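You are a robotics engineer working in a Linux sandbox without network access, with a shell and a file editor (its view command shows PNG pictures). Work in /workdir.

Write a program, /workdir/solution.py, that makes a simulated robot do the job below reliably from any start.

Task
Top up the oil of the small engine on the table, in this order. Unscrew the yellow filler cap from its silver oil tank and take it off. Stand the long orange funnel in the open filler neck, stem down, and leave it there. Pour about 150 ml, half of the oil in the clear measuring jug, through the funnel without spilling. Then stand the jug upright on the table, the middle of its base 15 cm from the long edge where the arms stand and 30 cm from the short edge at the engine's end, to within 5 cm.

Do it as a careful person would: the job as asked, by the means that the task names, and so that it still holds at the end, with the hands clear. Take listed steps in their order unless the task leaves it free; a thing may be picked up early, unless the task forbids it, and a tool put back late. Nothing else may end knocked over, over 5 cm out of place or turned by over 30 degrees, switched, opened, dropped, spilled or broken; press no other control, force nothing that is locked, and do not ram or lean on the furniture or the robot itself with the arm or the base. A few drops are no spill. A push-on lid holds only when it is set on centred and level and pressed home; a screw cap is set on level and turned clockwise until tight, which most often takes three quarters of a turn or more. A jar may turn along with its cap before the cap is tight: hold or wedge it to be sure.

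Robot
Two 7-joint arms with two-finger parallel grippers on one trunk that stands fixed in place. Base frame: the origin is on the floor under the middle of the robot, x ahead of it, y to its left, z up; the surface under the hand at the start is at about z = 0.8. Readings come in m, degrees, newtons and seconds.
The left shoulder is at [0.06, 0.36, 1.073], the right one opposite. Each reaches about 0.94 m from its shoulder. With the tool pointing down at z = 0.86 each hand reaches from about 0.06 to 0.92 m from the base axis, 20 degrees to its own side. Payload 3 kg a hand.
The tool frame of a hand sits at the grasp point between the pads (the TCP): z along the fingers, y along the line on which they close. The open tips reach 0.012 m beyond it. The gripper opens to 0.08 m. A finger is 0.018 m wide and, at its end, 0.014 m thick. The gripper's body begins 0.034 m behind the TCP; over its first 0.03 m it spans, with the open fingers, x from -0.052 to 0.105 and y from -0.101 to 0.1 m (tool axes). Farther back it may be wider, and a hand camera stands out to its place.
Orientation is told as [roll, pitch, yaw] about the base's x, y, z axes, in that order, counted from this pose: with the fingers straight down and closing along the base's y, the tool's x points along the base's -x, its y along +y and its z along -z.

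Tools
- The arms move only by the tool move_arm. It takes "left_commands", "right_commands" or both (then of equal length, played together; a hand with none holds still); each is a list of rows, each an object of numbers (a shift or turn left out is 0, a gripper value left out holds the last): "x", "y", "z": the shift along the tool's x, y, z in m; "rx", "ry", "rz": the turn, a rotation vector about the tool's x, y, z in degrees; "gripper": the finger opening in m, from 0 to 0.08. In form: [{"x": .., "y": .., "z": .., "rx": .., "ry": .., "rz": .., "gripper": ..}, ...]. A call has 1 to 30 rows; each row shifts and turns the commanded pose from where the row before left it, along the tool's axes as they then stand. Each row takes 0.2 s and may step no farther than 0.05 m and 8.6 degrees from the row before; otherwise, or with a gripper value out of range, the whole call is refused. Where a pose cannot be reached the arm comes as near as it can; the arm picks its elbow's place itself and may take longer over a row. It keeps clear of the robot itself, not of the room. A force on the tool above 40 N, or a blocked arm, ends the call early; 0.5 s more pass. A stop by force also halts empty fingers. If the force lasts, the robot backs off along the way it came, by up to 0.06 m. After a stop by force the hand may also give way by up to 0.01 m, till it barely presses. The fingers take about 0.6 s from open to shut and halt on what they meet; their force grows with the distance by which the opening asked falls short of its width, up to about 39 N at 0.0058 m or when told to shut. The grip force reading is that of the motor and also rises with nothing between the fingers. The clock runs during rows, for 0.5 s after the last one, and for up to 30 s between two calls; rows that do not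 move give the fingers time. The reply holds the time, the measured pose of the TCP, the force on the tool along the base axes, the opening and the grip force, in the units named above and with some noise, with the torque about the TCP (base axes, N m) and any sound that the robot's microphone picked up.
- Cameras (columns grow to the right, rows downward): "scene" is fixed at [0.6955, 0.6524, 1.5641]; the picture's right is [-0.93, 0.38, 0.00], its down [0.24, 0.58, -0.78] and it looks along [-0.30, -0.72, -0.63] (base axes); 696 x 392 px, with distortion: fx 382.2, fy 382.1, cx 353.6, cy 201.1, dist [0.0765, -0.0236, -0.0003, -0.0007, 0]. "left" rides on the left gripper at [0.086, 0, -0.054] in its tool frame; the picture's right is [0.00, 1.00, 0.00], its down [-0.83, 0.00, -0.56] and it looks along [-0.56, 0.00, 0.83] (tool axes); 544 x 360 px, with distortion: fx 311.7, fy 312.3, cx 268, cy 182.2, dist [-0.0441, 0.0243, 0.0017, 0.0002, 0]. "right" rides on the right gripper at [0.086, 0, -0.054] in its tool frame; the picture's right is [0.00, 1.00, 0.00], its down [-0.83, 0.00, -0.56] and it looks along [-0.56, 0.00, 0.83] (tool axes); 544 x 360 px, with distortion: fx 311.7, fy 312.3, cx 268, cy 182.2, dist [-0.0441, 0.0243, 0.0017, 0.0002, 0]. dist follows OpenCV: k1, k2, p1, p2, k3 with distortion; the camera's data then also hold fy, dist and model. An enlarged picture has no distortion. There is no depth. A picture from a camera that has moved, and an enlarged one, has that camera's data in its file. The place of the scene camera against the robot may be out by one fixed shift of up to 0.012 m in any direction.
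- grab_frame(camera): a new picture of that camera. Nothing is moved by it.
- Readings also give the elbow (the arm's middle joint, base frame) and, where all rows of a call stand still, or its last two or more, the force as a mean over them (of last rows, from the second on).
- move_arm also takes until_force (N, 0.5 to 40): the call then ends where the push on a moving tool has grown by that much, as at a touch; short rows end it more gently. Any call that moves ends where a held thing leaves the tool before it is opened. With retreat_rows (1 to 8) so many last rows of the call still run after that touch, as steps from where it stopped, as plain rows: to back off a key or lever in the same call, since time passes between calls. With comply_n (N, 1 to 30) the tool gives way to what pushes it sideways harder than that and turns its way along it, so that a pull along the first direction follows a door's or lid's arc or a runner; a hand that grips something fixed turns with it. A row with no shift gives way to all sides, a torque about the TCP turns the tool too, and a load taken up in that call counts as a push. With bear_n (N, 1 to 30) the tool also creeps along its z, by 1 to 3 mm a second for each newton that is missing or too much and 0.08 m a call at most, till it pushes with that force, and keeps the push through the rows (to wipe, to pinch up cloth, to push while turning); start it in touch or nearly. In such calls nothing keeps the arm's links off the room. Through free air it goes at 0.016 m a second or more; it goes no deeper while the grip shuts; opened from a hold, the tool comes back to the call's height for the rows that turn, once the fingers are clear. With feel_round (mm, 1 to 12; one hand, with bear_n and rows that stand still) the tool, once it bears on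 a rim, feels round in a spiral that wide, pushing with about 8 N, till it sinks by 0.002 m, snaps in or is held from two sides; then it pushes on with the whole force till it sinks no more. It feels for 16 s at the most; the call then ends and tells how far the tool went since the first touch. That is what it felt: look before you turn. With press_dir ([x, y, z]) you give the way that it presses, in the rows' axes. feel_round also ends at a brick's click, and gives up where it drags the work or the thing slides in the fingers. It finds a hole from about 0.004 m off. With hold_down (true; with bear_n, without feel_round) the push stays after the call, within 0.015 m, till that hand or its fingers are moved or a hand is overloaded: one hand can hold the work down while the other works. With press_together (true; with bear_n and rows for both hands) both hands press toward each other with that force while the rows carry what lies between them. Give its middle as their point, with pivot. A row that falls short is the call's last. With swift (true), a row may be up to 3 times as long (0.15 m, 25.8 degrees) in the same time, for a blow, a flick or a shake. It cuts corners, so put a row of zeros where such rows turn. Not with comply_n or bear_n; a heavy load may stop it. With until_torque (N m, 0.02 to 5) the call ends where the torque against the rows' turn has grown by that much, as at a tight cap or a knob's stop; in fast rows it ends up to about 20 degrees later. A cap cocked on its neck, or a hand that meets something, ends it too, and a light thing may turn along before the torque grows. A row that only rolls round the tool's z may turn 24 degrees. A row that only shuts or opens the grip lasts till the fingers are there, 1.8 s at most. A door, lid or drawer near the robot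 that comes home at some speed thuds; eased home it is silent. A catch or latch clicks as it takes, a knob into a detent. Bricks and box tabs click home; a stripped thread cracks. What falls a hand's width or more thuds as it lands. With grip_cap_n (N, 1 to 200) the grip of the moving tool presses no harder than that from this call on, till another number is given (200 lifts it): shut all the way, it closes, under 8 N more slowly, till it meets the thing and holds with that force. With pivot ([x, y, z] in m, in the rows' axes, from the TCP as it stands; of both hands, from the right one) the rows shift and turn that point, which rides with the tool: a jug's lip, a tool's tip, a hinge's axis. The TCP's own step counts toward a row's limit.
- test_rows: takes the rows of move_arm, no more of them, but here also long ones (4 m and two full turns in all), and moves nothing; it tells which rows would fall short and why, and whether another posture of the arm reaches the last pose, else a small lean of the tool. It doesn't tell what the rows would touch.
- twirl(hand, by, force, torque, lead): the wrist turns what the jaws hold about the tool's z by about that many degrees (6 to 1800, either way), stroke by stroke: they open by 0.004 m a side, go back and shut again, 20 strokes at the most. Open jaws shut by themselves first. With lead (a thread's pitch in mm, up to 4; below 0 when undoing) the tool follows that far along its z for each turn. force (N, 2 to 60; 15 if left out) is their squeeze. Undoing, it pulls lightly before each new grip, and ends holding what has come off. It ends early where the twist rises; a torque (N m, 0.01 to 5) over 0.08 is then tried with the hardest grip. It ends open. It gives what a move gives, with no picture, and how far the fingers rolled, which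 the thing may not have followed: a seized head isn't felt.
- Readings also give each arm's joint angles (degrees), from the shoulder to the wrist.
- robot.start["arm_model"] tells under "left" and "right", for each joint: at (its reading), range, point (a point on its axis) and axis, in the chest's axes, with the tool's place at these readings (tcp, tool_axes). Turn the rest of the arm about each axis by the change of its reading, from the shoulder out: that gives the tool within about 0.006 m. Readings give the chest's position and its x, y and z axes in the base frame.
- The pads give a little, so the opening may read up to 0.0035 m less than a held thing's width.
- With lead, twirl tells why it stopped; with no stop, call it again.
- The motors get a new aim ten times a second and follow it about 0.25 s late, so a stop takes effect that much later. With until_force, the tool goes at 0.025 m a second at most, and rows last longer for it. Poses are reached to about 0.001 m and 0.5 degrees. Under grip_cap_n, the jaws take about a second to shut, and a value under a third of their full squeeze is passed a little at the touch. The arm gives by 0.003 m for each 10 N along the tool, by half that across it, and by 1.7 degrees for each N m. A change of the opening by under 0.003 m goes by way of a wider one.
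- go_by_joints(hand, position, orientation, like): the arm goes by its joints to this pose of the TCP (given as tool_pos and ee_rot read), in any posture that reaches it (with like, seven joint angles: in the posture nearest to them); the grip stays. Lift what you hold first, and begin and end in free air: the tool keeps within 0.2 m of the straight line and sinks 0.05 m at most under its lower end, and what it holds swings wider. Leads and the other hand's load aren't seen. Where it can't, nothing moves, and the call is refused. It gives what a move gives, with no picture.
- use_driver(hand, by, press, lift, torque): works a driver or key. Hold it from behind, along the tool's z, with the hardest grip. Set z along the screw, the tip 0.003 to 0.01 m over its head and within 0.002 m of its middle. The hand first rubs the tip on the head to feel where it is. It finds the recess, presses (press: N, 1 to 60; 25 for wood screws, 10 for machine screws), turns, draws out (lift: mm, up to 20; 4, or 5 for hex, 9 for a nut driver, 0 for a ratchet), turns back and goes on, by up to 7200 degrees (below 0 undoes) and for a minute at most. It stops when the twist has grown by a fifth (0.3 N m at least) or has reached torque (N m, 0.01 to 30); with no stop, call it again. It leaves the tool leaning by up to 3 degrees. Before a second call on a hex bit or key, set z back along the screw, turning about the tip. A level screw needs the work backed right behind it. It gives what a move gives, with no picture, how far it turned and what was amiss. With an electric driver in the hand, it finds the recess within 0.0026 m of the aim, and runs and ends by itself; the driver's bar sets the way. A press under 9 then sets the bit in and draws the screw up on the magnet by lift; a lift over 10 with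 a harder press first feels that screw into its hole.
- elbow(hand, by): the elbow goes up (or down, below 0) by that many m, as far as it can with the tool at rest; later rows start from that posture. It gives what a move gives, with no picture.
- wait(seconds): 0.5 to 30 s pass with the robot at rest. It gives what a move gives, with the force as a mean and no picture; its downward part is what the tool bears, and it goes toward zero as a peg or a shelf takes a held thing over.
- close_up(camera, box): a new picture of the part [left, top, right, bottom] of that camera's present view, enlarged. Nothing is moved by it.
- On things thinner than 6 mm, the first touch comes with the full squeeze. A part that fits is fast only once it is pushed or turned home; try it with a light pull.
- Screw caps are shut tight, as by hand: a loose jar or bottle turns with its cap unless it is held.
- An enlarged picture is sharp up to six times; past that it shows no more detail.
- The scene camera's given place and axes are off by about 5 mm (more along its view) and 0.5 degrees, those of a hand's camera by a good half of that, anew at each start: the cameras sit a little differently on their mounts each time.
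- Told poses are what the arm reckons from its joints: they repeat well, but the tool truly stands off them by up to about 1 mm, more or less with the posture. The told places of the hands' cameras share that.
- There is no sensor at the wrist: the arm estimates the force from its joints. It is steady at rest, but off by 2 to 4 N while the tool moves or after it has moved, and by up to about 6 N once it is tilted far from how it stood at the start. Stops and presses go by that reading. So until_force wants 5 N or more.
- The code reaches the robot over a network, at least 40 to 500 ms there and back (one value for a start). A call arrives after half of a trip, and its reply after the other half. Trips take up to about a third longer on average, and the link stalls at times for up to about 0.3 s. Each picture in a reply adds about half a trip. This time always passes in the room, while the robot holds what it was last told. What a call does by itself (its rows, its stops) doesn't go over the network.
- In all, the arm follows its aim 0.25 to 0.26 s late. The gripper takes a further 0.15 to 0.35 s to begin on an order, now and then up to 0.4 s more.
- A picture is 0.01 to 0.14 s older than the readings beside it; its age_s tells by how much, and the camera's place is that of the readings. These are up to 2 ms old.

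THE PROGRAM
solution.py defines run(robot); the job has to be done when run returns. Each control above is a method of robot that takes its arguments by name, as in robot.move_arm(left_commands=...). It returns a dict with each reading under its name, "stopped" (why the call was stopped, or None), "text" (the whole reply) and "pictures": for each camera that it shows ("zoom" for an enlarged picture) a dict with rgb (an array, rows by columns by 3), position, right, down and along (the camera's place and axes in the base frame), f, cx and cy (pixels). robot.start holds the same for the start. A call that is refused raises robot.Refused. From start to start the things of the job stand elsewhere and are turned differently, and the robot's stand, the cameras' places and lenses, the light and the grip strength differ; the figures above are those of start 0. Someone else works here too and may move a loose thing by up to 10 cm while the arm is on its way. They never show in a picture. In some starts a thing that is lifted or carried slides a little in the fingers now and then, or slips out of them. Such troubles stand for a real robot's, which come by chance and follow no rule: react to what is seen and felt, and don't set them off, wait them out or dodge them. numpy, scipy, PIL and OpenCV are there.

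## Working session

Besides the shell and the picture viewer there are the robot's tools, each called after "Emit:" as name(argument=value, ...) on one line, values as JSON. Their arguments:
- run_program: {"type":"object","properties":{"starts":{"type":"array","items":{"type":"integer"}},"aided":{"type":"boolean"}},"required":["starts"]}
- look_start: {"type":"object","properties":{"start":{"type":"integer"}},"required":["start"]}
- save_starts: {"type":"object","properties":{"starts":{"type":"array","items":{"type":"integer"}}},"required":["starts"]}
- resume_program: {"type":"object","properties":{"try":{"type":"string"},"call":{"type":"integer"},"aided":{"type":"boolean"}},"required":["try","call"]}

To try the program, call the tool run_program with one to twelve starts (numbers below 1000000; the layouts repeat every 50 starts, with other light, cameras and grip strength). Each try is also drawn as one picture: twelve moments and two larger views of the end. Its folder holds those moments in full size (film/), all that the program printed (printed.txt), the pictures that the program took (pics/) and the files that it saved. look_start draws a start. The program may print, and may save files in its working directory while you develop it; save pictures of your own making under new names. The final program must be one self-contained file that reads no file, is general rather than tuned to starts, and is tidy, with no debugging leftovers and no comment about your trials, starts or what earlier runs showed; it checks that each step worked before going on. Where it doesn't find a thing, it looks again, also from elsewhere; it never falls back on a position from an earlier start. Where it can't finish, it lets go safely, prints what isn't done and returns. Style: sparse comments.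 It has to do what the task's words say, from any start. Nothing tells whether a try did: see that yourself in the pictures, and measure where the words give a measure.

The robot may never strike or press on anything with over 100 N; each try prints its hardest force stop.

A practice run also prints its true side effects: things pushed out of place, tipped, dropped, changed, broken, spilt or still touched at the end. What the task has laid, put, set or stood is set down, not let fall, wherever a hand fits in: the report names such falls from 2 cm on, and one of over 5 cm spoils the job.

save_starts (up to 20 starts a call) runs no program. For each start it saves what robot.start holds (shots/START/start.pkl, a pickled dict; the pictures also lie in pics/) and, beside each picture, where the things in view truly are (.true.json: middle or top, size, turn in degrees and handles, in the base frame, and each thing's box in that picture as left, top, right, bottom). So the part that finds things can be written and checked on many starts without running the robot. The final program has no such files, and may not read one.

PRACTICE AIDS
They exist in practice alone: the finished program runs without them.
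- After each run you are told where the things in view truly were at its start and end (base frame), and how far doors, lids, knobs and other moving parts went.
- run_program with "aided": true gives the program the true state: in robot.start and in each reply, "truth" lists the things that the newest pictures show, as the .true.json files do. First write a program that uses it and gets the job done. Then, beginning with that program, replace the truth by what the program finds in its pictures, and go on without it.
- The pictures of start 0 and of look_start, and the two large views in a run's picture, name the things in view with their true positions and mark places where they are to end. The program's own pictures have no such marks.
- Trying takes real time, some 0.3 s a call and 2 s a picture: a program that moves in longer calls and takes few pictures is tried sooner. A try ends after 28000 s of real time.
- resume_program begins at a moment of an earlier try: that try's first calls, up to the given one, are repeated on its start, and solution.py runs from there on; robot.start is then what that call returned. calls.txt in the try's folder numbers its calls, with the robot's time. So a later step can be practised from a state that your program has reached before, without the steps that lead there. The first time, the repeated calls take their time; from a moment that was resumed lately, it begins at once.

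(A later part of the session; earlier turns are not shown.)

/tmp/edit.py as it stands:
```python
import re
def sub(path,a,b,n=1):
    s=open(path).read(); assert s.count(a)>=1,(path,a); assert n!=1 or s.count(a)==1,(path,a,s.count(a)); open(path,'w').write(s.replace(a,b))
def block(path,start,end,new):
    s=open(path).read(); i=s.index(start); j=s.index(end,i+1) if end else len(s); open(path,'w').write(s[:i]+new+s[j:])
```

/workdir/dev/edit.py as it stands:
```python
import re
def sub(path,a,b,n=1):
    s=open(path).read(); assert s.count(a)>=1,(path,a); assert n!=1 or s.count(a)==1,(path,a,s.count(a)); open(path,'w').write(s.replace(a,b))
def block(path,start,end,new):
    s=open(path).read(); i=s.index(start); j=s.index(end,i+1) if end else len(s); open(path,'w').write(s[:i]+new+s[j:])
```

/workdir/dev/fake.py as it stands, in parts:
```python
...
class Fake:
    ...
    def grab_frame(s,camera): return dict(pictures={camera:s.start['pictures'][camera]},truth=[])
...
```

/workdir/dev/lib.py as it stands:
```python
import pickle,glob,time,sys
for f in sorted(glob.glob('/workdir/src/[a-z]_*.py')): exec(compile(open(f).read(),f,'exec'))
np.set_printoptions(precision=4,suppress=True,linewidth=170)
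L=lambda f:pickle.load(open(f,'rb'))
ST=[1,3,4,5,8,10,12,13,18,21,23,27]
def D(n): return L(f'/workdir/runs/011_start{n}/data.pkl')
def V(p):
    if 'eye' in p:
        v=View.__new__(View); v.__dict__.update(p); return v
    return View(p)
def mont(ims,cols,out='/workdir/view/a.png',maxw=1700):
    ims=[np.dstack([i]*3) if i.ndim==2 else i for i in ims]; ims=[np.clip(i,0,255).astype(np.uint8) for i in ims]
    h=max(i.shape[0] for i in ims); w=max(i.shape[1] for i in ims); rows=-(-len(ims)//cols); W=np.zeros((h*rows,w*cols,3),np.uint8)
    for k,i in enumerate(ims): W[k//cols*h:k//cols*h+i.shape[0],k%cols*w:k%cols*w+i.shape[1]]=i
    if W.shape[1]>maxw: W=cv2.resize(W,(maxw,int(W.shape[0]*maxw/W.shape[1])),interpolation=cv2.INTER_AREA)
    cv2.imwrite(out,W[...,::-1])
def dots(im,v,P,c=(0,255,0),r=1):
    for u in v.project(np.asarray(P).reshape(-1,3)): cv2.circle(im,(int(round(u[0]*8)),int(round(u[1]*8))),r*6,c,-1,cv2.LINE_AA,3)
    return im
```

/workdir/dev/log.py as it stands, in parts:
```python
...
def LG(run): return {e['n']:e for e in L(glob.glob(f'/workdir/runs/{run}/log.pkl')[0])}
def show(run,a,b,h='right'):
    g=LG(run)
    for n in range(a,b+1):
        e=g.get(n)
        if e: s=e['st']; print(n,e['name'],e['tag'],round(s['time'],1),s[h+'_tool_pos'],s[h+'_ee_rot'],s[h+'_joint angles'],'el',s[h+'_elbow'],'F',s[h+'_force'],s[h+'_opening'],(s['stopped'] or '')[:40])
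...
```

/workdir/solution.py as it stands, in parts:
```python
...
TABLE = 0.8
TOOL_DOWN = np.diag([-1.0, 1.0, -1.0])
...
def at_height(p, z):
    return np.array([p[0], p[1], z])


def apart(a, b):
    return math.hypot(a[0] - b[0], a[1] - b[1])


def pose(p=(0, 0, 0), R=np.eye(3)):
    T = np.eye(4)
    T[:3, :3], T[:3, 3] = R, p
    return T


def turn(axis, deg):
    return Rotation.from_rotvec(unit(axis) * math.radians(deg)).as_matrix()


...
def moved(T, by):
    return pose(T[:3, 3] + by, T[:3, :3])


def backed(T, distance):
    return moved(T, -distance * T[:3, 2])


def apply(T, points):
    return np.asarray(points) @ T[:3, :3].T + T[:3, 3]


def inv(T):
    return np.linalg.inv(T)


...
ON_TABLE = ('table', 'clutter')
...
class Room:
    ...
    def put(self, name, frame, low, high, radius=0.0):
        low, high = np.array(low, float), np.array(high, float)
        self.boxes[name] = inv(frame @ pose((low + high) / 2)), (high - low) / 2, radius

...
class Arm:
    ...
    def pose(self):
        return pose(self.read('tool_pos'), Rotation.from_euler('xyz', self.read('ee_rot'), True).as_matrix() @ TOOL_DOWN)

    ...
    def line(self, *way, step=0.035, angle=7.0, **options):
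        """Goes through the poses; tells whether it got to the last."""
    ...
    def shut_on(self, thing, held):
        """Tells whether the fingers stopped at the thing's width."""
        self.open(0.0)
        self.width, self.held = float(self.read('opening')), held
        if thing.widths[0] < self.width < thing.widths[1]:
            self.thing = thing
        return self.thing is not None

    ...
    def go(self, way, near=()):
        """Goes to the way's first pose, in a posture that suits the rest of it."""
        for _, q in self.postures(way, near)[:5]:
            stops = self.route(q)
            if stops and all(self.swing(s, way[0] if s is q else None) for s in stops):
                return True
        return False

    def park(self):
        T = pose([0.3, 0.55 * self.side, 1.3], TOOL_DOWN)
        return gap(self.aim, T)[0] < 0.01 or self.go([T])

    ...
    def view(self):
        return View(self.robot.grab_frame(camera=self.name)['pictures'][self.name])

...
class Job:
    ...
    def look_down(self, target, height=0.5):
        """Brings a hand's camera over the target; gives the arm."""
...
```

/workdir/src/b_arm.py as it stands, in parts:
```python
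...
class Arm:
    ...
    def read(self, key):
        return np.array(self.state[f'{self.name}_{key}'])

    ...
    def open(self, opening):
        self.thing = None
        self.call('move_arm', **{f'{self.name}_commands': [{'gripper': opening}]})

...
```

```bash
cd /workdir && cat > /tmp/a.py <<'E'
exec(open('/workdir/dev/log.py').read())
show('027_start118',59,67)
g=LG('027_start118')
for n in range(59,70): print(n,g[n]['truth'].get('oil filler cap',{}).get('centre'))
g2=LG('027_start126')
show('027_start126',64,72)
for n in range(64,80): t=g2[n]['truth'].get('oil filler cap',{}); print(n,g2[n]['name'],t.get('centre'),t.get('tilt'))
ims=[e['pic']['rgb'] for n,e in g.items() if 'pic' in e and 17<n<72][:4]+[e['pic']['rgb'] for n,e in g2.items() if 'pic' in e and 66<n<80][:5]
mont(ims,3)
E
python3 /tmp/a.py | cut -c1-250; ls runs/027_start118/pics | head -80 | tr '\n' ' '
```

```text
59 move_arm unscrew 92.8 [0.7472, -0.3192, 1.0639] [0.1, -15.0, 29.9] [-1.9, 18.2, 4.4, 99.2, 7.5, 49.6, -32.0] el [0.237, -0.3589, 1.3478] F [1.6, 0.9, -1.8] 0.0384 
60 move_arm take_cap_off 93.9 [0.6677, -0.3194, 1.1134] [0.2, -15.0, 29.9] [-2.3, 2.1, 4.6, 113.5, 8.8, 51.5, -32.4] el [0.1541, -0.3569, 1.386] F [1.7, -0.8, 0.1] 0.0384 
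61 move_arm set_down 101.2 [0.6072, -0.1571, 0.8526] [0.0, -15.1, -44.7] [12.2, 24.2, 9.4, 122.5, -34.7, 31.9, 94.8] el [0.2561, -0.3041, 1.328] F [0.1, -1.0, 0.2] 0.0384 
62 move_arm set_down 102.2 [0.6072, -0.1575, 0.8337] [-0.1, -15.1, -44.7] [13.0, 26.5, 8.3, 122.0, -36.3, 30.3, 96.4] el [0.2659, -0.3, 1.3192] F [1.1, -0.7, 1.6] 0.0384 
63 move_arm set_down 105.8 [0.6076, -0.1567, 0.8146] [-0.1, -15.1, -44.7] [13.9, 29.1, 7.1, 121.3, -37.9, 28.6, 98.0] el [0.276, -0.2962, 1.3092] F [0.9, 0.0, 0.3] 0.0384 stopped in row 16 (right hand): the forc
64 move_arm set_down 106.9 [0.6076, -0.1568, 0.8146] [-0.1, -15.1, -44.7] [13.9, 29.1, 7.1, 121.3, -37.9, 28.6, 98.0] el [0.276, -0.2962, 1.3092] F [0.6, 0.0, 0.8] 0.0584 
65 move_arm set_down 108.5 [0.589, -0.1387, 0.9109] [-0.1, -15.1, -44.7] [13.1, 16.0, 11.9, 124.8, -29.1, 37.8, 92.0] el [0.2159, -0.306, 1.355] F [0.3, 0.0, 0.4] 0.0584 
66 go_by_joints seated_cap 111.4 [0.5935, -0.3296, 1.318] [-0.1, 0.6, 3.5] [-3.4, -0.4, 6.7, 82.3, -0.1, 98.8, -0.2] el [0.1401, -0.3549, 1.39] F [1.5, -0.7, -0.4] 0.0584 
67 close_up seated_cap 111.4 [0.5935, -0.3296, 1.318] [-0.1, 0.6, 3.5] [-3.4, -0.4, 6.7, 82.3, -0.1, 98.8, -0.2] el [0.1401, -0.3549, 1.39] F [1.5, -0.7, -0.4] 0.0584 
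59 [0.75, -0.317, 1.065]
60 [0.67, -0.318, 1.114]
61 [0.609, -0.159, 0.853]
62 [0.609, -0.159, 0.835]
63 [0.609, -0.158, 0.815]
64 [0.609, -0.158, 0.809]
65 [0.609, -0.158, 0.809]
66 None
67 None
68 None
69 None
64 move_arm unscrew 125.6 [0.6972, -0.1692, 1.0643] [0.1, -15.0, 30.0] [22.1, 13.5, -6.5, 106.3, 7.3, 45.9, -18.5] el [0.206, -0.3107, 1.361] F [0.1, -0.7, 0.2] 0.0383 
65 move_arm take_cap_off 127.1 [0.6174, -0.1692, 1.1134] [0.1, -15.1, 30.0] [23.7, -2.0, -5.4, 118.9, 4.0, 48.3, -14.0] el [0.128, -0.338, 1.3921] F [0.6, 0.6, -1.2] 0.0383 
66 move_arm set_down 133.3 [0.5888, -0.0087, 1.0409] [-0.1, -14.8, -45.0] [34.8, 15.4, 2.6, 103.6, -17.7, 60.3, 91.1] el [0.1921, -0.264, 1.356] F [1.5, 0.6, 0.1] 0.0 stopped in row 18 (right hand): the held
67 move_arm take_cap_off 135.0 [0.5884, -0.0088, 1.0418] [0.0, -14.8, -45.1] [34.8, 15.4, 2.6, 103.5, -17.7, 60.3, 91.1] el [0.1921, -0.264, 1.356] F [1.8, 0.9, 0.2] 0.08 
68 move_arm take_cap_off 136.9 [0.5739, 0.0057, 1.1184] [0.0, -14.8, -45.1] [36.0, 12.1, 3.8, 96.8, -16.5, 70.6, 90.3] el [0.1752, -0.269, 1.3651] F [0.1, 0.1, -0.4] 0.08 
69 go_by_joints seated_cap 140.2 [0.5494, -0.214, 1.3186] [0.0, 0.6, 16.5] [32.0, -5.1, -14.3, 87.5, -1.2, 98.0, 1.1] el [0.1142, -0.35, 1.3951] F [1.1, 0.1, 1.4] 0.08 
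70 close_up seated_cap 140.2 [0.5494, -0.214, 1.3186] [0.0, 0.6, 16.5] [32.0, -5.1, -14.3, 87.5, -1.2, 98.0, 1.1] el [0.1142, -0.35, 1.3951] F [1.1, 0.1, 1.4] 0.08 
71 go_by_joints take_cap_off 142.8 [0.3365, -0.1389, 1.2116] [0.0, 29.5, 38.6] [40.4, -16.7, -1.5, 113.6, -0.2, 112.6, 0.4] el [0.0531, -0.3691, 1.399] F [0.6, 0.9, 2.8] 0.08 
72 grab_frame take_cap_off 142.8 [0.3365, -0.1389, 1.2116] [0.0, 29.5, 38.6] [40.4, -16.7, -1.5, 113.6, -0.2, 112.6, 0.4] el [0.0531, -0.3691, 1.399] F [0.6, 0.9, 2.8] 0.08 
64 move_arm [0.699, -0.168, 1.065] 0
65 move_arm [0.62, -0.167, 1.114] 0
66 move_arm [0.567, 0.041, 0.809] 180
67 move_arm [0.567, 0.041, 0.809] 180
68 move_arm [0.567, 0.041, 0.809] 180
69 go_by_joints None None
70 close_up None None
71 go_by_joints None None
72 grab_frame None None
73 go_by_joints None None
74 grab_frame None None
75 go_by_joints None None
76 grab_frame None None
77 go_by_joints [0.567, 0.041, 0.809] 180
78 grab_frame [0.567, 0.041, 0.809] 180
79 move_arm [0.567, 0.041, 0.809] 180
000_left.json 000_left.png 000_right.json 000_right.png 000_scene.json 000_scene.png 002_right.json 002_right.png 004_left.json 004_left.png 007_right.json 007_right.png 009_left.json 009_left.png 013_zoom.json 013_zoom.png 018_zoom.json 018_zoom.png 021_zoom.json 021_zoom.png 025_right.json 025_right.png 028_right.json 028_right.png 085_zoom.json 085_zoom.png 088_right.json 088_right.png 091_right.json 091_right.png 103_zoom.json 103_zoom.png 105_zoom.json 105_zoom.png 110_zoom.json 110_zoom.png 112_zoom.json 112_zoom.png 117_zoom.json 117_zoom.png 119_zoom.json 119_zoom.png 124_right.json 124_right.png 127_right.json 127_right.png 130_right.json 130_right.png 135_right.json 135_right.png 137_right.json 137_right.png 139_right.json 139_right.png 142_right.json 142_right.png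 144_right.json 144_right.png 147_zoom.json 147_zoom.png 148_zoom.json 148_zoom.png 149_right.json 149_right.png 152_right.json 152_right.png 154_right.json 154_right.png 156_right.json 156_right.png 158_right.json 158_right.png 161_right.json 161_right.png 168_right.json 168_right.png 
```

View /workdir/view/a.png

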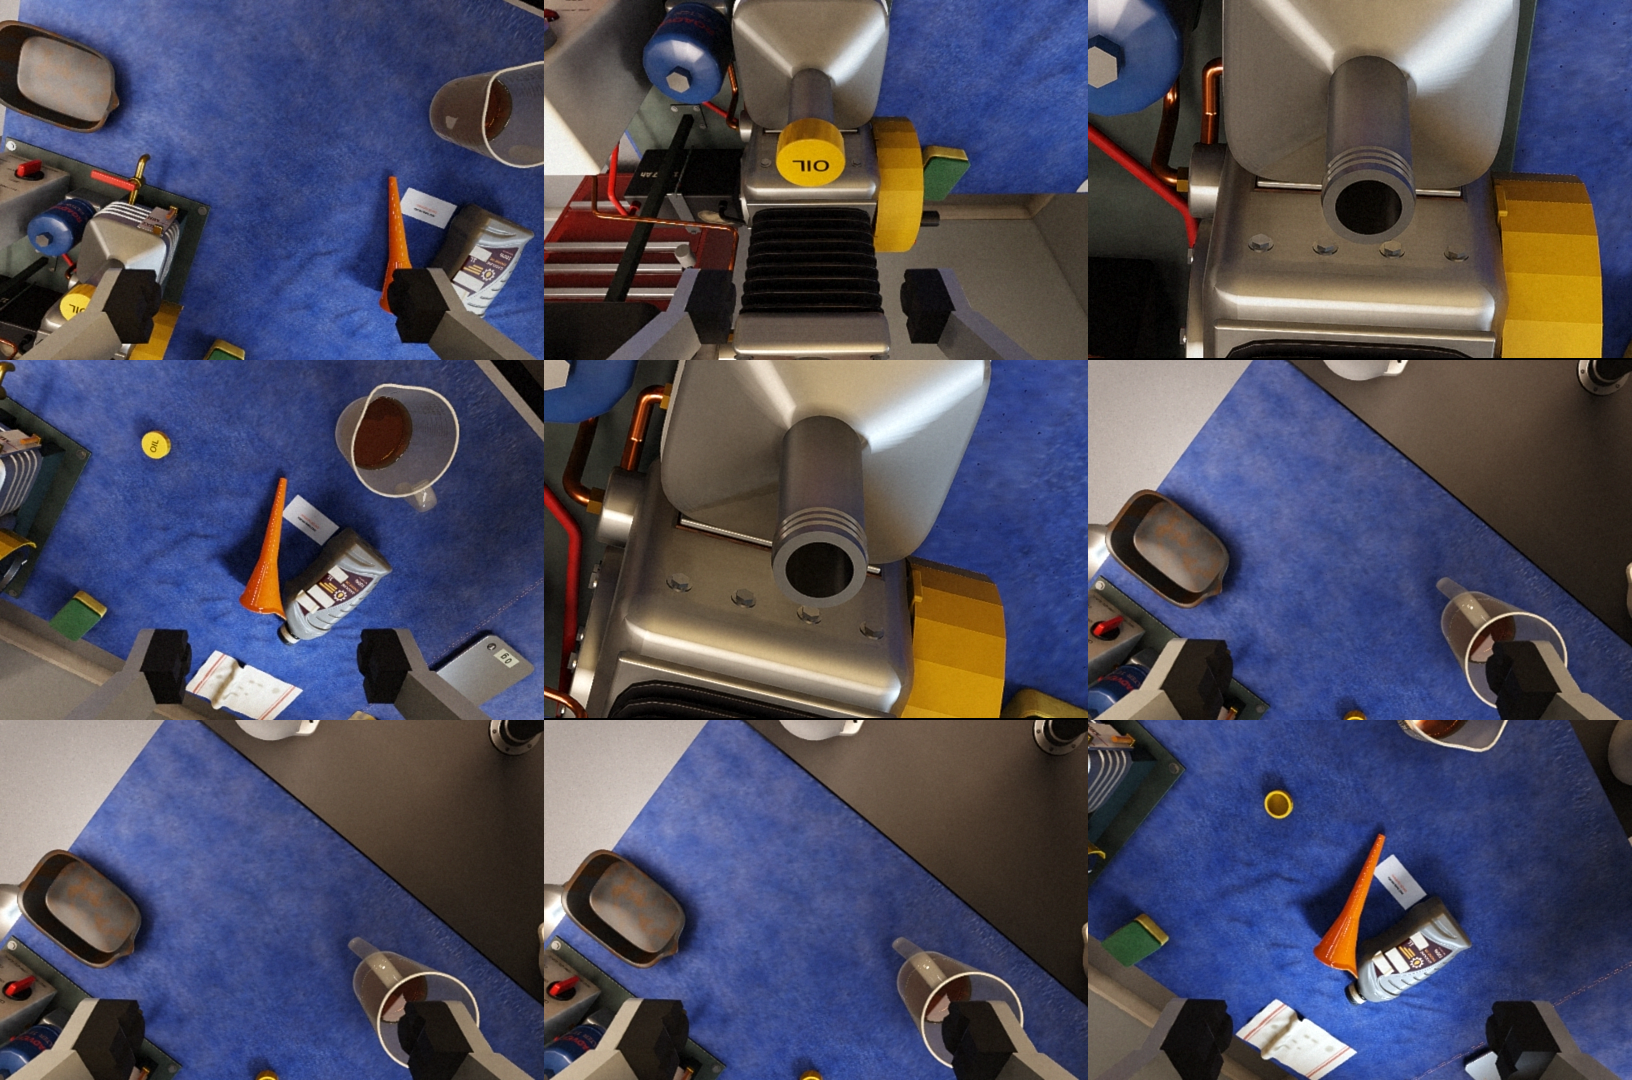

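```bash
cd /workdir && cat dev/x5.py && cat > /tmp/a.py <<'E'
exec(open('/workdir/dev/log.py').read())
for r in sorted(glob.glob('/workdir/runs/01[3-9]*/log.pkl')+glob.glob('/workdir/runs/02[5-9]*/log.pkl')):
    g=L(r); out=[]; t0=None
    for e in g:
        s=e['st']; t=e['truth'].get('oil filler cap')
        if e['tag']=='unscrew': t0=s['time']
        if t0 and t and e['tag'] in('set_down','take_cap_off') and s['time']<t0+20 and e['name']=='move_arm':
            if s['right_grip_force']>10 and s['right_opening']>0.02: out.append(round((s['right_tool_pos'][2]-t['centre'][2])*1000))
            elif 'left the tool' in (s['stopped'] or ''): out.append(('DROP',round(s['time']-t0,1),np.round(s['right_tool_pos'],3).tolist(),t['centre'],t['tilt']))
    print(r.split('/')[3],out)
print(g[0]['st'].keys())
E
python3 /tmp/a.py | cut -c1-250; python3 - <<'E'
import pickle
s=pickle.load(open('/workdir/shots/0/start.pkl','rb')); print(s['arm_model']['right']['range'])
E
```

```text
VAR=__VAR__
def run(robot):
    job=Job(robot); arm=job.right; TRU={}
    call=Arm.call
    class R:
        start=robot.start; Refused=robot.Refused
        def __getattr__(s,n):
            def g(**k):
                o=getattr(robot,n)(**k); t=o.get('truth')
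                if t is not None: TRU.update({x['name']:x for x in (t['things'] if isinstance(t,dict) else t)})
                return o
            return g
    job.left.robot=arm.robot=R()
    job.room.put('engine', pose(), [0.55, -2, 0], [2, 2, TABLE + 0.4])
    job.left.park()
    job.look_at(job.jug)
    def J():
        j=TRU['measuring jug']; return standing_jug(np.array(j['centre'])-0.0155*az(j['yaw']),j['yaw'])
    def loc(): return apply(inv(arm.pose()),np.array(TRU['measuring jug']['centre']))*1000
    J0=J(); ev=0
    def hung(T,a): return pose(T[:3,3],T[:3,:3]@turn(X,a))
    G=wall_grasp(0,-5); sg=1 if (hung(J0@G,10)@inv(G))[:3,2]@(J0[:3,:3]@az(34))<0 else -1
    for k in range(60):
        tilt=VAR[k%len(VAR)]
        T=J()@G
        if k==0:
            arm.open(0.035)
            if not arm.go([backed(T,0.13),T,moved(hung(T,sg*VAR[0]),0.1*UP)],(*ON_TABLE,'jug')): print('no go'); return
            arm.view()
        arm.line(T,step=0.02)
        arm.open(0.0)
        a=loc()
        E=J()@pose(0.05*az(34)); L=E@pose(R=turn(az(124),-tilt))@inv(E)@T; ok=arm.line(moved(L,0.015*UP),moved(L,0.1*UP),step=0.015); b=loc(); w=arm.state['right_opening'],arm.state['right_grip_force']
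        pass
        if abs(b-a).max()>4:
            cv2.imwrite(f'lift{k}.png',arm.view().rgb[...,::-1]); print(k,round((b-a)[2]),end="; "); ev+=1
        if w[0]<0.001: return
        arm.line(moved(T,at_height(J0[:3,3]-J()[:3,3],0)*0+(0.012+(b-a)[2]/1000)*UP),step=0.02); c=loc()
        if abs(c-b).max()>4: print(k,tilt,'down',(c-b).round().tolist())
        arm.shift(at_height(J0[:3,3]-J()[:3,3],0.872-TRU['measuring jug']['centre'][2]),step=0.006)
        arm.open(0.02)
        if ev>=7: return
013_start4 [-1, -1, -2]
013_start5 [-1, ('DROP', 4.8, [0.622, -0.24, 1.114], [0.441, -0.283, 0.809], 0)]
013_start51 [0, 0, 0]
013_start53 [-1, 0, 0]
013_start62 [-1, -1, -2]
013_start8 [-1, 0, 0]
014_start100 [-1, -1, -1, 0]
014_start101 [-1, -1, 0, -1]
014_start102 [-2, -2, -1, -1]
014_start106 [0, 0, 0, 0]
014_start107 [-1, -1, -1, -1]
014_start109 [0, -1, 0, 0]
014_start110 [-1, -1, -1, -1]
014_start111 [-1, ('DROP', 6.5, [0.608, -0.117, 1.116], [0.621, -0.154, 0.809], 0)]
025_start100 [-2, ('DROP', 5.9, [0.528, -0.043, 1.083], [0.564, -0.081, 0.809], 0)]
025_start110 [-1, -1, -1, -1]
025_start111 [-1, ('DROP', 7.7, [0.607, -0.114, 1.005], [0.606, -0.112, 0.809], 0)]
025_start112 [0, 0, 0, -1]
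025_start113 [-1, -1, -1, -1]
025_start114 [0, ('DROP', 6.9, [0.534, -0.091, 1.035], [0.529, -0.089, 0.809], 0)]
025_start150 [0, -1, 0, -1]
025_start161 [0, 0, -1, 0]
026_start115 [0, 0, 0, 0]
026_start116 [0, ('DROP', 7.5, [0.587, -0.108, 1.082], [0.596, -0.134, 0.809], 0)]
027_start115 [-1, -1, 0, 0]
027_start117 [0, 0, 0, 0]
027_start118 [-1, 0, -1, 0]
027_start119 [0, -1, 0, -1]
027_start120 [0, -1, -1, 0]
027_start121 [-1, -1, -1, -1]
027_start122 [0, 0, 0, 0]
027_start123 [-1, -1, -1, -1]
027_start124 [0, 0, 0, -1]
027_start125 [-1, -2, -1, -1]
027_start126 [-1, ('DROP', 7.7, [0.589, -0.009, 1.041], [0.567, 0.041, 0.809], 180)]
027_start127 [-1, -1, 0, -1]
dict_keys(['stopped', 'time', 'left_tool_pos', 'left_ee_rot', 'left_force', 'left_torque', 'left_opening', 'left_grip_force', 'left_joint angles', 'left_elbow', 'right_tool_pos', 'right_ee_rot', 'right_force', 'right_torque', 'right_opening', 'right_
[[-164.0, 164.0], [-99.0, 99.0], [-164.0, 164.0], [6.0, 174.0], [-164.0, 164.0], [-33.0, 179.0], [-209.0, 119.0]]
```

```bash
cd /workdir && cat > dev/x7.py <<'E'

VAR=__VAR__
def run(robot):
    job=Job(robot); arm=job.right; TRU={}
    class R:
        start=robot.start; Refused=robot.Refused
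        def __getattr__(s,n):
            def g(**k):
                o=getattr(robot,n)(**k); t=o.get('truth')
                if t is not None: TRU.update({x['name']:x for x in (t['things'] if isinstance(t,dict) else t)})
                return o
            return g
    job.left.robot=arm.robot=R()
    job.room.put('engine', pose(), [0.65, -2, 0], [2, 2, TABLE + 0.4])
    job.left.park()
    job.look_down(np.array([0.55,-0.1,0.8])).view()
    C=lambda:np.array(TRU['oil filler cap']['centre'])
    home=at_height(C(),0.811)+[-0.02,-0.02,0]
    def loc(): return apply(inv(arm.pose()),C())*1000
    for k in range(__N__):
        lean=VAR[k%len(VAR)]
        T=pose(at_height(C(),0.814),TOOL_DOWN)
        arm.open(0.06)
        if k==0: arm.go([backed(T,0.1),T],ON_TABLE)
        arm.line(backed(T,0.06),T,step=0.02)
        arm.shut_on(job.cap,np.eye(4)); a=loc(); t0=arm.state['time']
        try:
            H=pose(at_height(home,0.9),TOOL_DOWN); L=pose(at_height(home,0.98),turn(X,lean)@TOOL_DOWN)
            arm.line(H,L,step=0.03,angle=8); b=loc()
            arm.line(moved(L,[-0.12,0,0]),L,step=0.015); c=loc()
            arm.line(H,pose(at_height(home,0.816),TOOL_DOWN),step=0.03,angle=8); d=loc()
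            if abs(d-a).max()>1.7: print(k,lean,'slide',[(x-a).round().tolist() for x in (b,c,d)])
        except Dropped:
            print(k,lean,'DROP',round(arm.state['time']-t0,1),arm.pose()[:3,3].round(3),C(),TRU['oil filler cap']['tilt'])
            arm.open(0.06); arm.line(pose(at_height(home,1.0),TOOL_DOWN)); arm.view()
            if apart(C(),home)>0.2 or C()[2]>0.812 or C()[2]<0.8: return
    print('done',k)
E
cat src/[a-z]_*.py > solution.py; sed -e 's/__VAR__/(0,60)/; s/__N__/24/' dev/x7.py >> solution.py; sed -n '60,72p' runs/025_start100/calls.txt | cut -c1-150
```

```text
60 101.2 s move_arm
61 103.0 s move_arm
62 105.6 s move_arm
63 106.5 s move_arm
64 108.7 s move_arm
65 110.1 s move_arm
66 114.6 s move_arm
67 116.1 s move_arm
68 117.8 s move_arm
69 119.6 s go_by_joints
70 119.8 s close_up
71 121.9 s go_by_joints
72 122.1 s grab_frame
```

Emit:
resume_program(try="runs/025_start100", call=68, aided=true)

```text
start 100: the program crashed; ended at 118 s after 0 calls; force stops 0; side effects: none; picture: runs/028_start100/film.png
truly, at the start (base frame, m): engine oil sump middle [0.66, -0.17, 0.94], turned -90.0 degrees; long funnel middle [0.584, 0.243, 0.824], turned 118.0 degrees; oil filler neck top [0.7, -0.17, 0.947], turned -90.0 degrees; measuring jug middle [0.332, 0.111, 0.872], turned 122.0 degrees; table front strip top [0.305, 0.35, 0.8], turned -90.0 degrees; throttle lever middle [0.798, -0.247, 1.127], turned to -0.0 degrees (shut 0.0, open 40.0); sooty spark plug middle [0.799, -0.17, 1.15], turned -90.0 degrees; air filter latch middle [0.787, -0.378, 1.131], turned to 0.0 degrees (shut 0.0, open 90.0); oil filler cap middle [0.7, -0.17, 1.021], turned -90.0 degrees; air filter lid middle [0.831, -0.338, 1.118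], turned to -0.0 degrees (shut 0.0, open 105.0); choke lever middle [0.798, -0.266, 1.047], turned to -0.0 degrees (shut 0.0, open 40.0)
truly, at the end (base frame, m): engine oil sump middle [0.66, -0.17, 0.94], turned -90.0 degrees; long funnel middle [0.584, 0.243, 0.824], turned 118.0 degrees; oil filler neck top [0.7, -0.17, 0.947], turned -90.0 degrees; measuring jug middle [0.332, 0.111, 0.872], turned 122.0 degrees; table front strip top [0.305, 0.35, 0.8], turned -90.0 degrees; sooty spark plug middle [0.799, -0.17, 1.15], turned -90.0 degrees; oil drain valve middle [0.608, -0.216, 0.894], turned to 0.0 degrees (shut 0.0, open 90.0); oil filler cap middle [0.564, -0.081, 0.809], turned -56.0 degrees; throttle lever middle [0.798, -0.247, 1.127], turned to -0.0 degrees (shut 0.0, open 40.0); choke lever middle [0.798, -0.266, 1.047], turned to -0.0 degrees (shut 0.0, open 40.0); flywheel middle [0.832, -0.087, 0.933], turned to 0.0 degrees (shut 0.0, open 360.0); used oil filter middle [0.705, -0.275, 0.896], turned -90.0 degrees; air filter latch middle [0.787, -0.378, 1.131], turned to 0.0 degrees (shut 0.0, open 90.0); air filter lid middle [0.831, -0.338, 1.118], turned to -0.0 degrees (shut 0.0, open 105.0)
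truly, parts that move: throttle lever turns from 0 (shut) to 40 (open) degrees: -0 at the start, -0 to -0 on the way, -0 at the end; air filter latch turns from 0 (shut) to 90 (open) degrees: 0 at the start, 0 to 0 on the way, 0 at the end; air filter lid turns from 0 (shut) to 105 (open) degrees: -0 at the start, -0 to -0 on the way, -0 at the end; choke lever turns from 0 (shut) to 40 (open) degrees: -0 at the start, -0 to -0 on the way, -0 at the end; oil drain valve turns from 0 (shut) to 90 (open) degrees: 0 at the start, 0 to 0 on the way, 0 at the end; release button slides from 0 (shut) to 4 (open) mm: -0 at the start, -0 to -0 on the way, -0 at the end; flywheel turns from 0 (shut) to 360 (open) degrees: 0 at the start, 0 to 0 on the way, 0 at the end; battery master switch turns from 0 (shut) to 90 (open) degrees: 0 at the start, 0 to 0 on the way, 0 at the end
Traceback (most recent call last):
  File "solution.py", line 1385, in run
    job=Job(robot); arm=job.right; TRU={}
  File "solution.py", line 908, in __init__
    self.left, self.right = (Arm(robot, state, self.room, name) for name in ('left', 'right'))
    ^^^^^^^^^^^^^^^^^^^^^
  File "solution.py", line 908, in <genexpr>
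    self.left, self.right = (Arm(robot, state, self.room, name) for name in ('left', 'right'))
                             ~~~^^^^^^^^^^^^^^^^^^^^^^^^^^^^^^^
  File "solution.py", line 203, in __init__
    self.mount = inv(self.aim) @ View(state['pictures'][name]).pose
                                      ~~~~~~~~~~~~~~~~~^^^^^^
KeyError: 'left'
```

Emit:
resume_program(try="runs/025_start111", call=63, aided=true)

```text
start 111: the program crashed; ended at 114 s after 0 calls; force stops 0; side effects: none; picture: runs/029_start111/film.png
truly, at the start (base frame, m): engine oil sump middle [0.71, -0.27, 0.94], turned -90.0 degrees; long funnel middle [0.634, 0.143, 0.824], turned 118.0 degrees; oil filler neck top [0.75, -0.27, 0.947], turned -90.0 degrees; measuring jug middle [0.312, -0.038, 0.872], turned 94.0 degrees; table front strip top [0.355, 0.25, 0.8], turned -90.0 degrees
truly, at the end (base frame, m): engine oil sump middle [0.71, -0.27, 0.94], turned -90.0 degrees; long funnel middle [0.634, 0.143, 0.824], turned 118.0 degrees; oil filler neck top [0.75, -0.27, 0.947], turned -90.0 degrees; measuring jug middle [0.312, -0.038, 0.872], turned 94.0 degrees; table front strip top [0.355, 0.25, 0.8], turned -90.0 degrees; oil filler cap middle [0.606, -0.112, 0.809], turned -171.0 degrees; oil drain valve middle [0.658, -0.316, 0.894], turned to 0.0 degrees (shut 0.0, open 90.0); sooty spark plug middle [0.849, -0.27, 1.15], turned -90.0 degrees; flywheel middle [0.882, -0.187, 0.933], turned to 0.0 degrees (shut 0.0, open 360.0); throttle lever middle [0.848, -0.347, 1.127], turned to -0.0 degrees (shut 0.0, open 40.0); choke lever middle [0.848, -0.365, 1.047], turned to -0.0 degrees (shut 0.0, open 40.0); used oil filter middle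 [0.755, -0.375, 0.896], turned -90.0 degrees; oil type note middle [0.561, 0.166, 0.8], its own corners [[0.539, 0.214, 0.8], [0.538, 0.118, 0.802], [0.583, 0.118, 0.8], [0.584, 0.213, 0.8]], 100% lying open; short tape strip middle [0.587, 0.24, 0.868], turned -93.0 degrees; kinked tape strip middle [0.662, 0.238, 0.867], turned -93.0 degrees; long tape strip middle [0.638, 0.248, 0.868], turned -93.0 degrees
truly, parts that move: throttle lever turns from 0 (shut) to 40 (open) degrees: -0 at the start, -0 to -0 on the way, -0 at the end; air filter latch turns from 0 (shut) to 90 (open) degrees: 0 at the start, 0 to 0 on the way, 0 at the end; choke lever turns from 0 (shut) to 40 (open) degrees: -0 at the start, -0 to -0 on the way, -0 at the end; air filter lid turns from 0 (shut) to 105 (open) degrees: -0 at the start, -0 to -0 on the way, -0 at the end; oil drain valve turns from 0 (shut) to 90 (open) degrees: 0 at the start, 0 to 0 on the way, 0 at the end; flywheel turns from 0 (shut) to 360 (open) degrees: 0 at the start, 0 to 0 on the way, 0 at the end; battery master switch turns from 0 (shut) to 90 (open) degrees: 0 at the start, 0 to 0 on the way, 0 at the end; release button slides from 0 (shut) to 4 (open) mm: -0 at the start, -0 to -0 on the way, -0 at the end
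Traceback (most recent call last):
  File "solution.py", line 1385, in run
    job=Job(robot); arm=job.right; TRU={}
  File "solution.py", line 908, in __init__
    self.left, self.right = (Arm(robot, state, self.room, name) for name in ('left', 'right'))
    ^^^^^^^^^^^^^^^^^^^^^
  File "solution.py", line 908, in <genexpr>
    self.left, self.right = (Arm(robot, state, self.room, name) for name in ('left', 'right'))
                             ~~~^^^^^^^^^^^^^^^^^^^^^^^^^^^^^^^
  File "solution.py", line 203, in __init__
    self.mount = inv(self.aim) @ View(state['pictures'][name]).pose
                                      ~~~~~~~~~~~~~~~~~^^^^^^
KeyError: 'left'
```

```bash
cd /workdir && cat > dev/resume.py <<'E'

TRU={}
class R:
    def __init__(s,robot):
        s._r=robot; s.Refused=robot.Refused; s.start=dict(robot.start)
        s.start['pictures']={n:robot.grab_frame(camera=n)['pictures'][n] for n in('left','right')}
    def __getattr__(s,n):
        def g(**k):
            o=getattr(s._r,n)(**k); t=o.get('truth')
            if t is not None: TRU.update({x['name']:x for x in (t['things'] if isinstance(t,dict) else t)})
            return o
        return g
E
python3 - <<'E'
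exec(open('/workdir/dev/edit.py').read())
block('/workdir/dev/x7.py',"    job=Job(robot)","    job.room.put","    job=Job(R(robot)); arm=job.right\n")
E
cat src/[a-z]_*.py dev/resume.py > solution.py; sed -e 's/__VAR__/(0,60)/; s/__N__/24/' dev/x7.py >> solution.py
```

```text
(no output)
```

Emit:
resume_program(try="runs/025_start100", call=68, aided=true)

```text
start 100: the program ran to its end; ended at 452 s after 150 calls; force stops 2, the hardest at 40 N; side effects: sump/cap is still touched; picture: runs/030_start100/film.png
truly, at the start (base frame, m): engine oil sump middle [0.66, -0.17, 0.94], turned -90.0 degrees; long funnel middle [0.584, 0.243, 0.824], turned 118.0 degrees; oil filler neck top [0.7, -0.17, 0.947], turned -90.0 degrees; measuring jug middle [0.332, 0.111, 0.872], turned 122.0 degrees; table front strip top [0.305, 0.35, 0.8], turned -90.0 degrees; throttle lever middle [0.798, -0.247, 1.127], turned to -0.0 degrees (shut 0.0, open 40.0); sooty spark plug middle [0.799, -0.17, 1.15], turned -90.0 degrees; air filter latch middle [0.787, -0.378, 1.131], turned to 0.0 degrees (shut 0.0, open 90.0); oil filler cap middle [0.7, -0.17, 1.021], turned -90.0 degrees; air filter lid middle [0.831, -0.338, 1.118], turned to -0.0 degrees (shut 0.0, open 105.0); choke lever middle [0.798, -0.266, 1.047], turned to -0.0 degrees (shut 0.0, open 40.0)
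truly, at the end (base frame, m): engine oil sump middle [0.66, -0.17, 0.94], turned -90.0 degrees; long funnel middle [0.584, 0.243, 0.824], turned 118.0 degrees; oil filler neck top [0.7, -0.17, 0.947], turned -90.0 degrees; measuring jug middle [0.332, 0.111, 0.872], turned 122.0 degrees; table front strip top [0.305, 0.35, 0.8], turned -90.0 degrees; oil filler cap middle [0.544, -0.102, 0.809], turned -51.0 degrees; oil drain valve middle [0.608, -0.216, 0.894], turned to 0.0 degrees (shut 0.0, open 90.0); used oil filter middle [0.705, -0.275, 0.896], turned -90.0 degrees; oil drain pan middle [0.515, -0.36, 0.821], turned -90.0 degrees; battery master switch middle [0.649, -0.351, 0.865], turned to 0.0 degrees (shut 0.0, open 90.0); flywheel middle [0.832, -0.087, 0.933], turned to 0.0 degrees (shut 0.0, open 360.0); oil type note middle [0.511, 0.266, 0.8], its own corners [[0.489, 0.314, 0.8], [0.488, 0.218, 0.802], [0.533, 0.217, 0.8], [0.534, 0.313, 0.8]], 100% lying open; sooty spark plug middle [0.799, -0.17, 1.15], turned -90.0 degrees; sponge middle [0.945, 0.03, 0.816]; throttle lever middle [0.798, -0.247, 1.127], turned to -0.0 degrees (shut 0.0, open 40.0); short tape strip middle [0.537, 0.34, 0.868], turned -93.0 degrees
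truly, parts that move: throttle lever turns from 0 (shut) to 40 (open) degrees: -0 at the start, -0 to -0 on the way, -0 at the end; air filter latch turns from 0 (shut) to 90 (open) degrees: 0 at the start, 0 to 0 on the way, 0 at the end; air filter lid turns from 0 (shut) to 105 (open) degrees: -0 at the start, -0 to -0 on the way, -0 at the end; choke lever turns from 0 (shut) to 40 (open) degrees: -0 at the start, -0 to -0 on the way, -0 at the end; oil drain valve turns from 0 (shut) to 90 (open) degrees: 0 at the start, 0 to 0 on the way, 0 at the end; flywheel turns from 0 (shut) to 360 (open) degrees: 0 at the start, 0 to 0 on the way, 0 at the end; battery master switch turns from 0 (shut) to 90 (open) degrees: 0 at the start, 0 to 0 on the way, 0 at the end; oil pressure needle turns from 0 (shut) to 270 (open) degrees: -0 at the start, -0 to -0 on the way, -0 at the end
0 0 slide [[-0.0, -0.0, 0.0], [-1.0, -1.0, 2.0], [-1.0, -0.0, 2.0]]
2 0 slide [[-0.0, -1.0, 2.0], [1.0, -0.0, 2.0], [0.0, -0.0, 2.0]]
7 60 slide [[-1.0, 0.0, -0.0], [-1.0, 0.0, -0.0], [-0.0, 1.0, 3.0]]
12 0 slide [[0.0, 0.0, 0.0], [0.0, 0.0, 2.0], [1.0, 0.0, 2.0]]
13 60 slide [[1.0, -0.0, 2.0], [1.0, -1.0, 3.0], [1.0, -1.0, 3.0]]
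15 60 slide [[-0.0, -1.0, -0.0], [0.0, -1.0, 2.0], [0.0, -0.0, 3.0]]
16 0 slide [[-0.0, -0.0, 1.0], [0.0, -1.0, 2.0], [0.0, -0.0, 2.0]]
18 0 slide [[0.0, 0.0, 0.0], [1.0, -0.0, 2.0], [0.0, 0.0, 2.0]]
20 0 slide [[-0.0, -0.0, 2.0], [-0.0, -0.0, 1.0], [0.0, 1.0, 2.0]]
23 60 slide [[0.0, -1.0, 2.0], [0.0, -1.0, 2.0], [1.0, -0.0, 2.0]]
done 23
```

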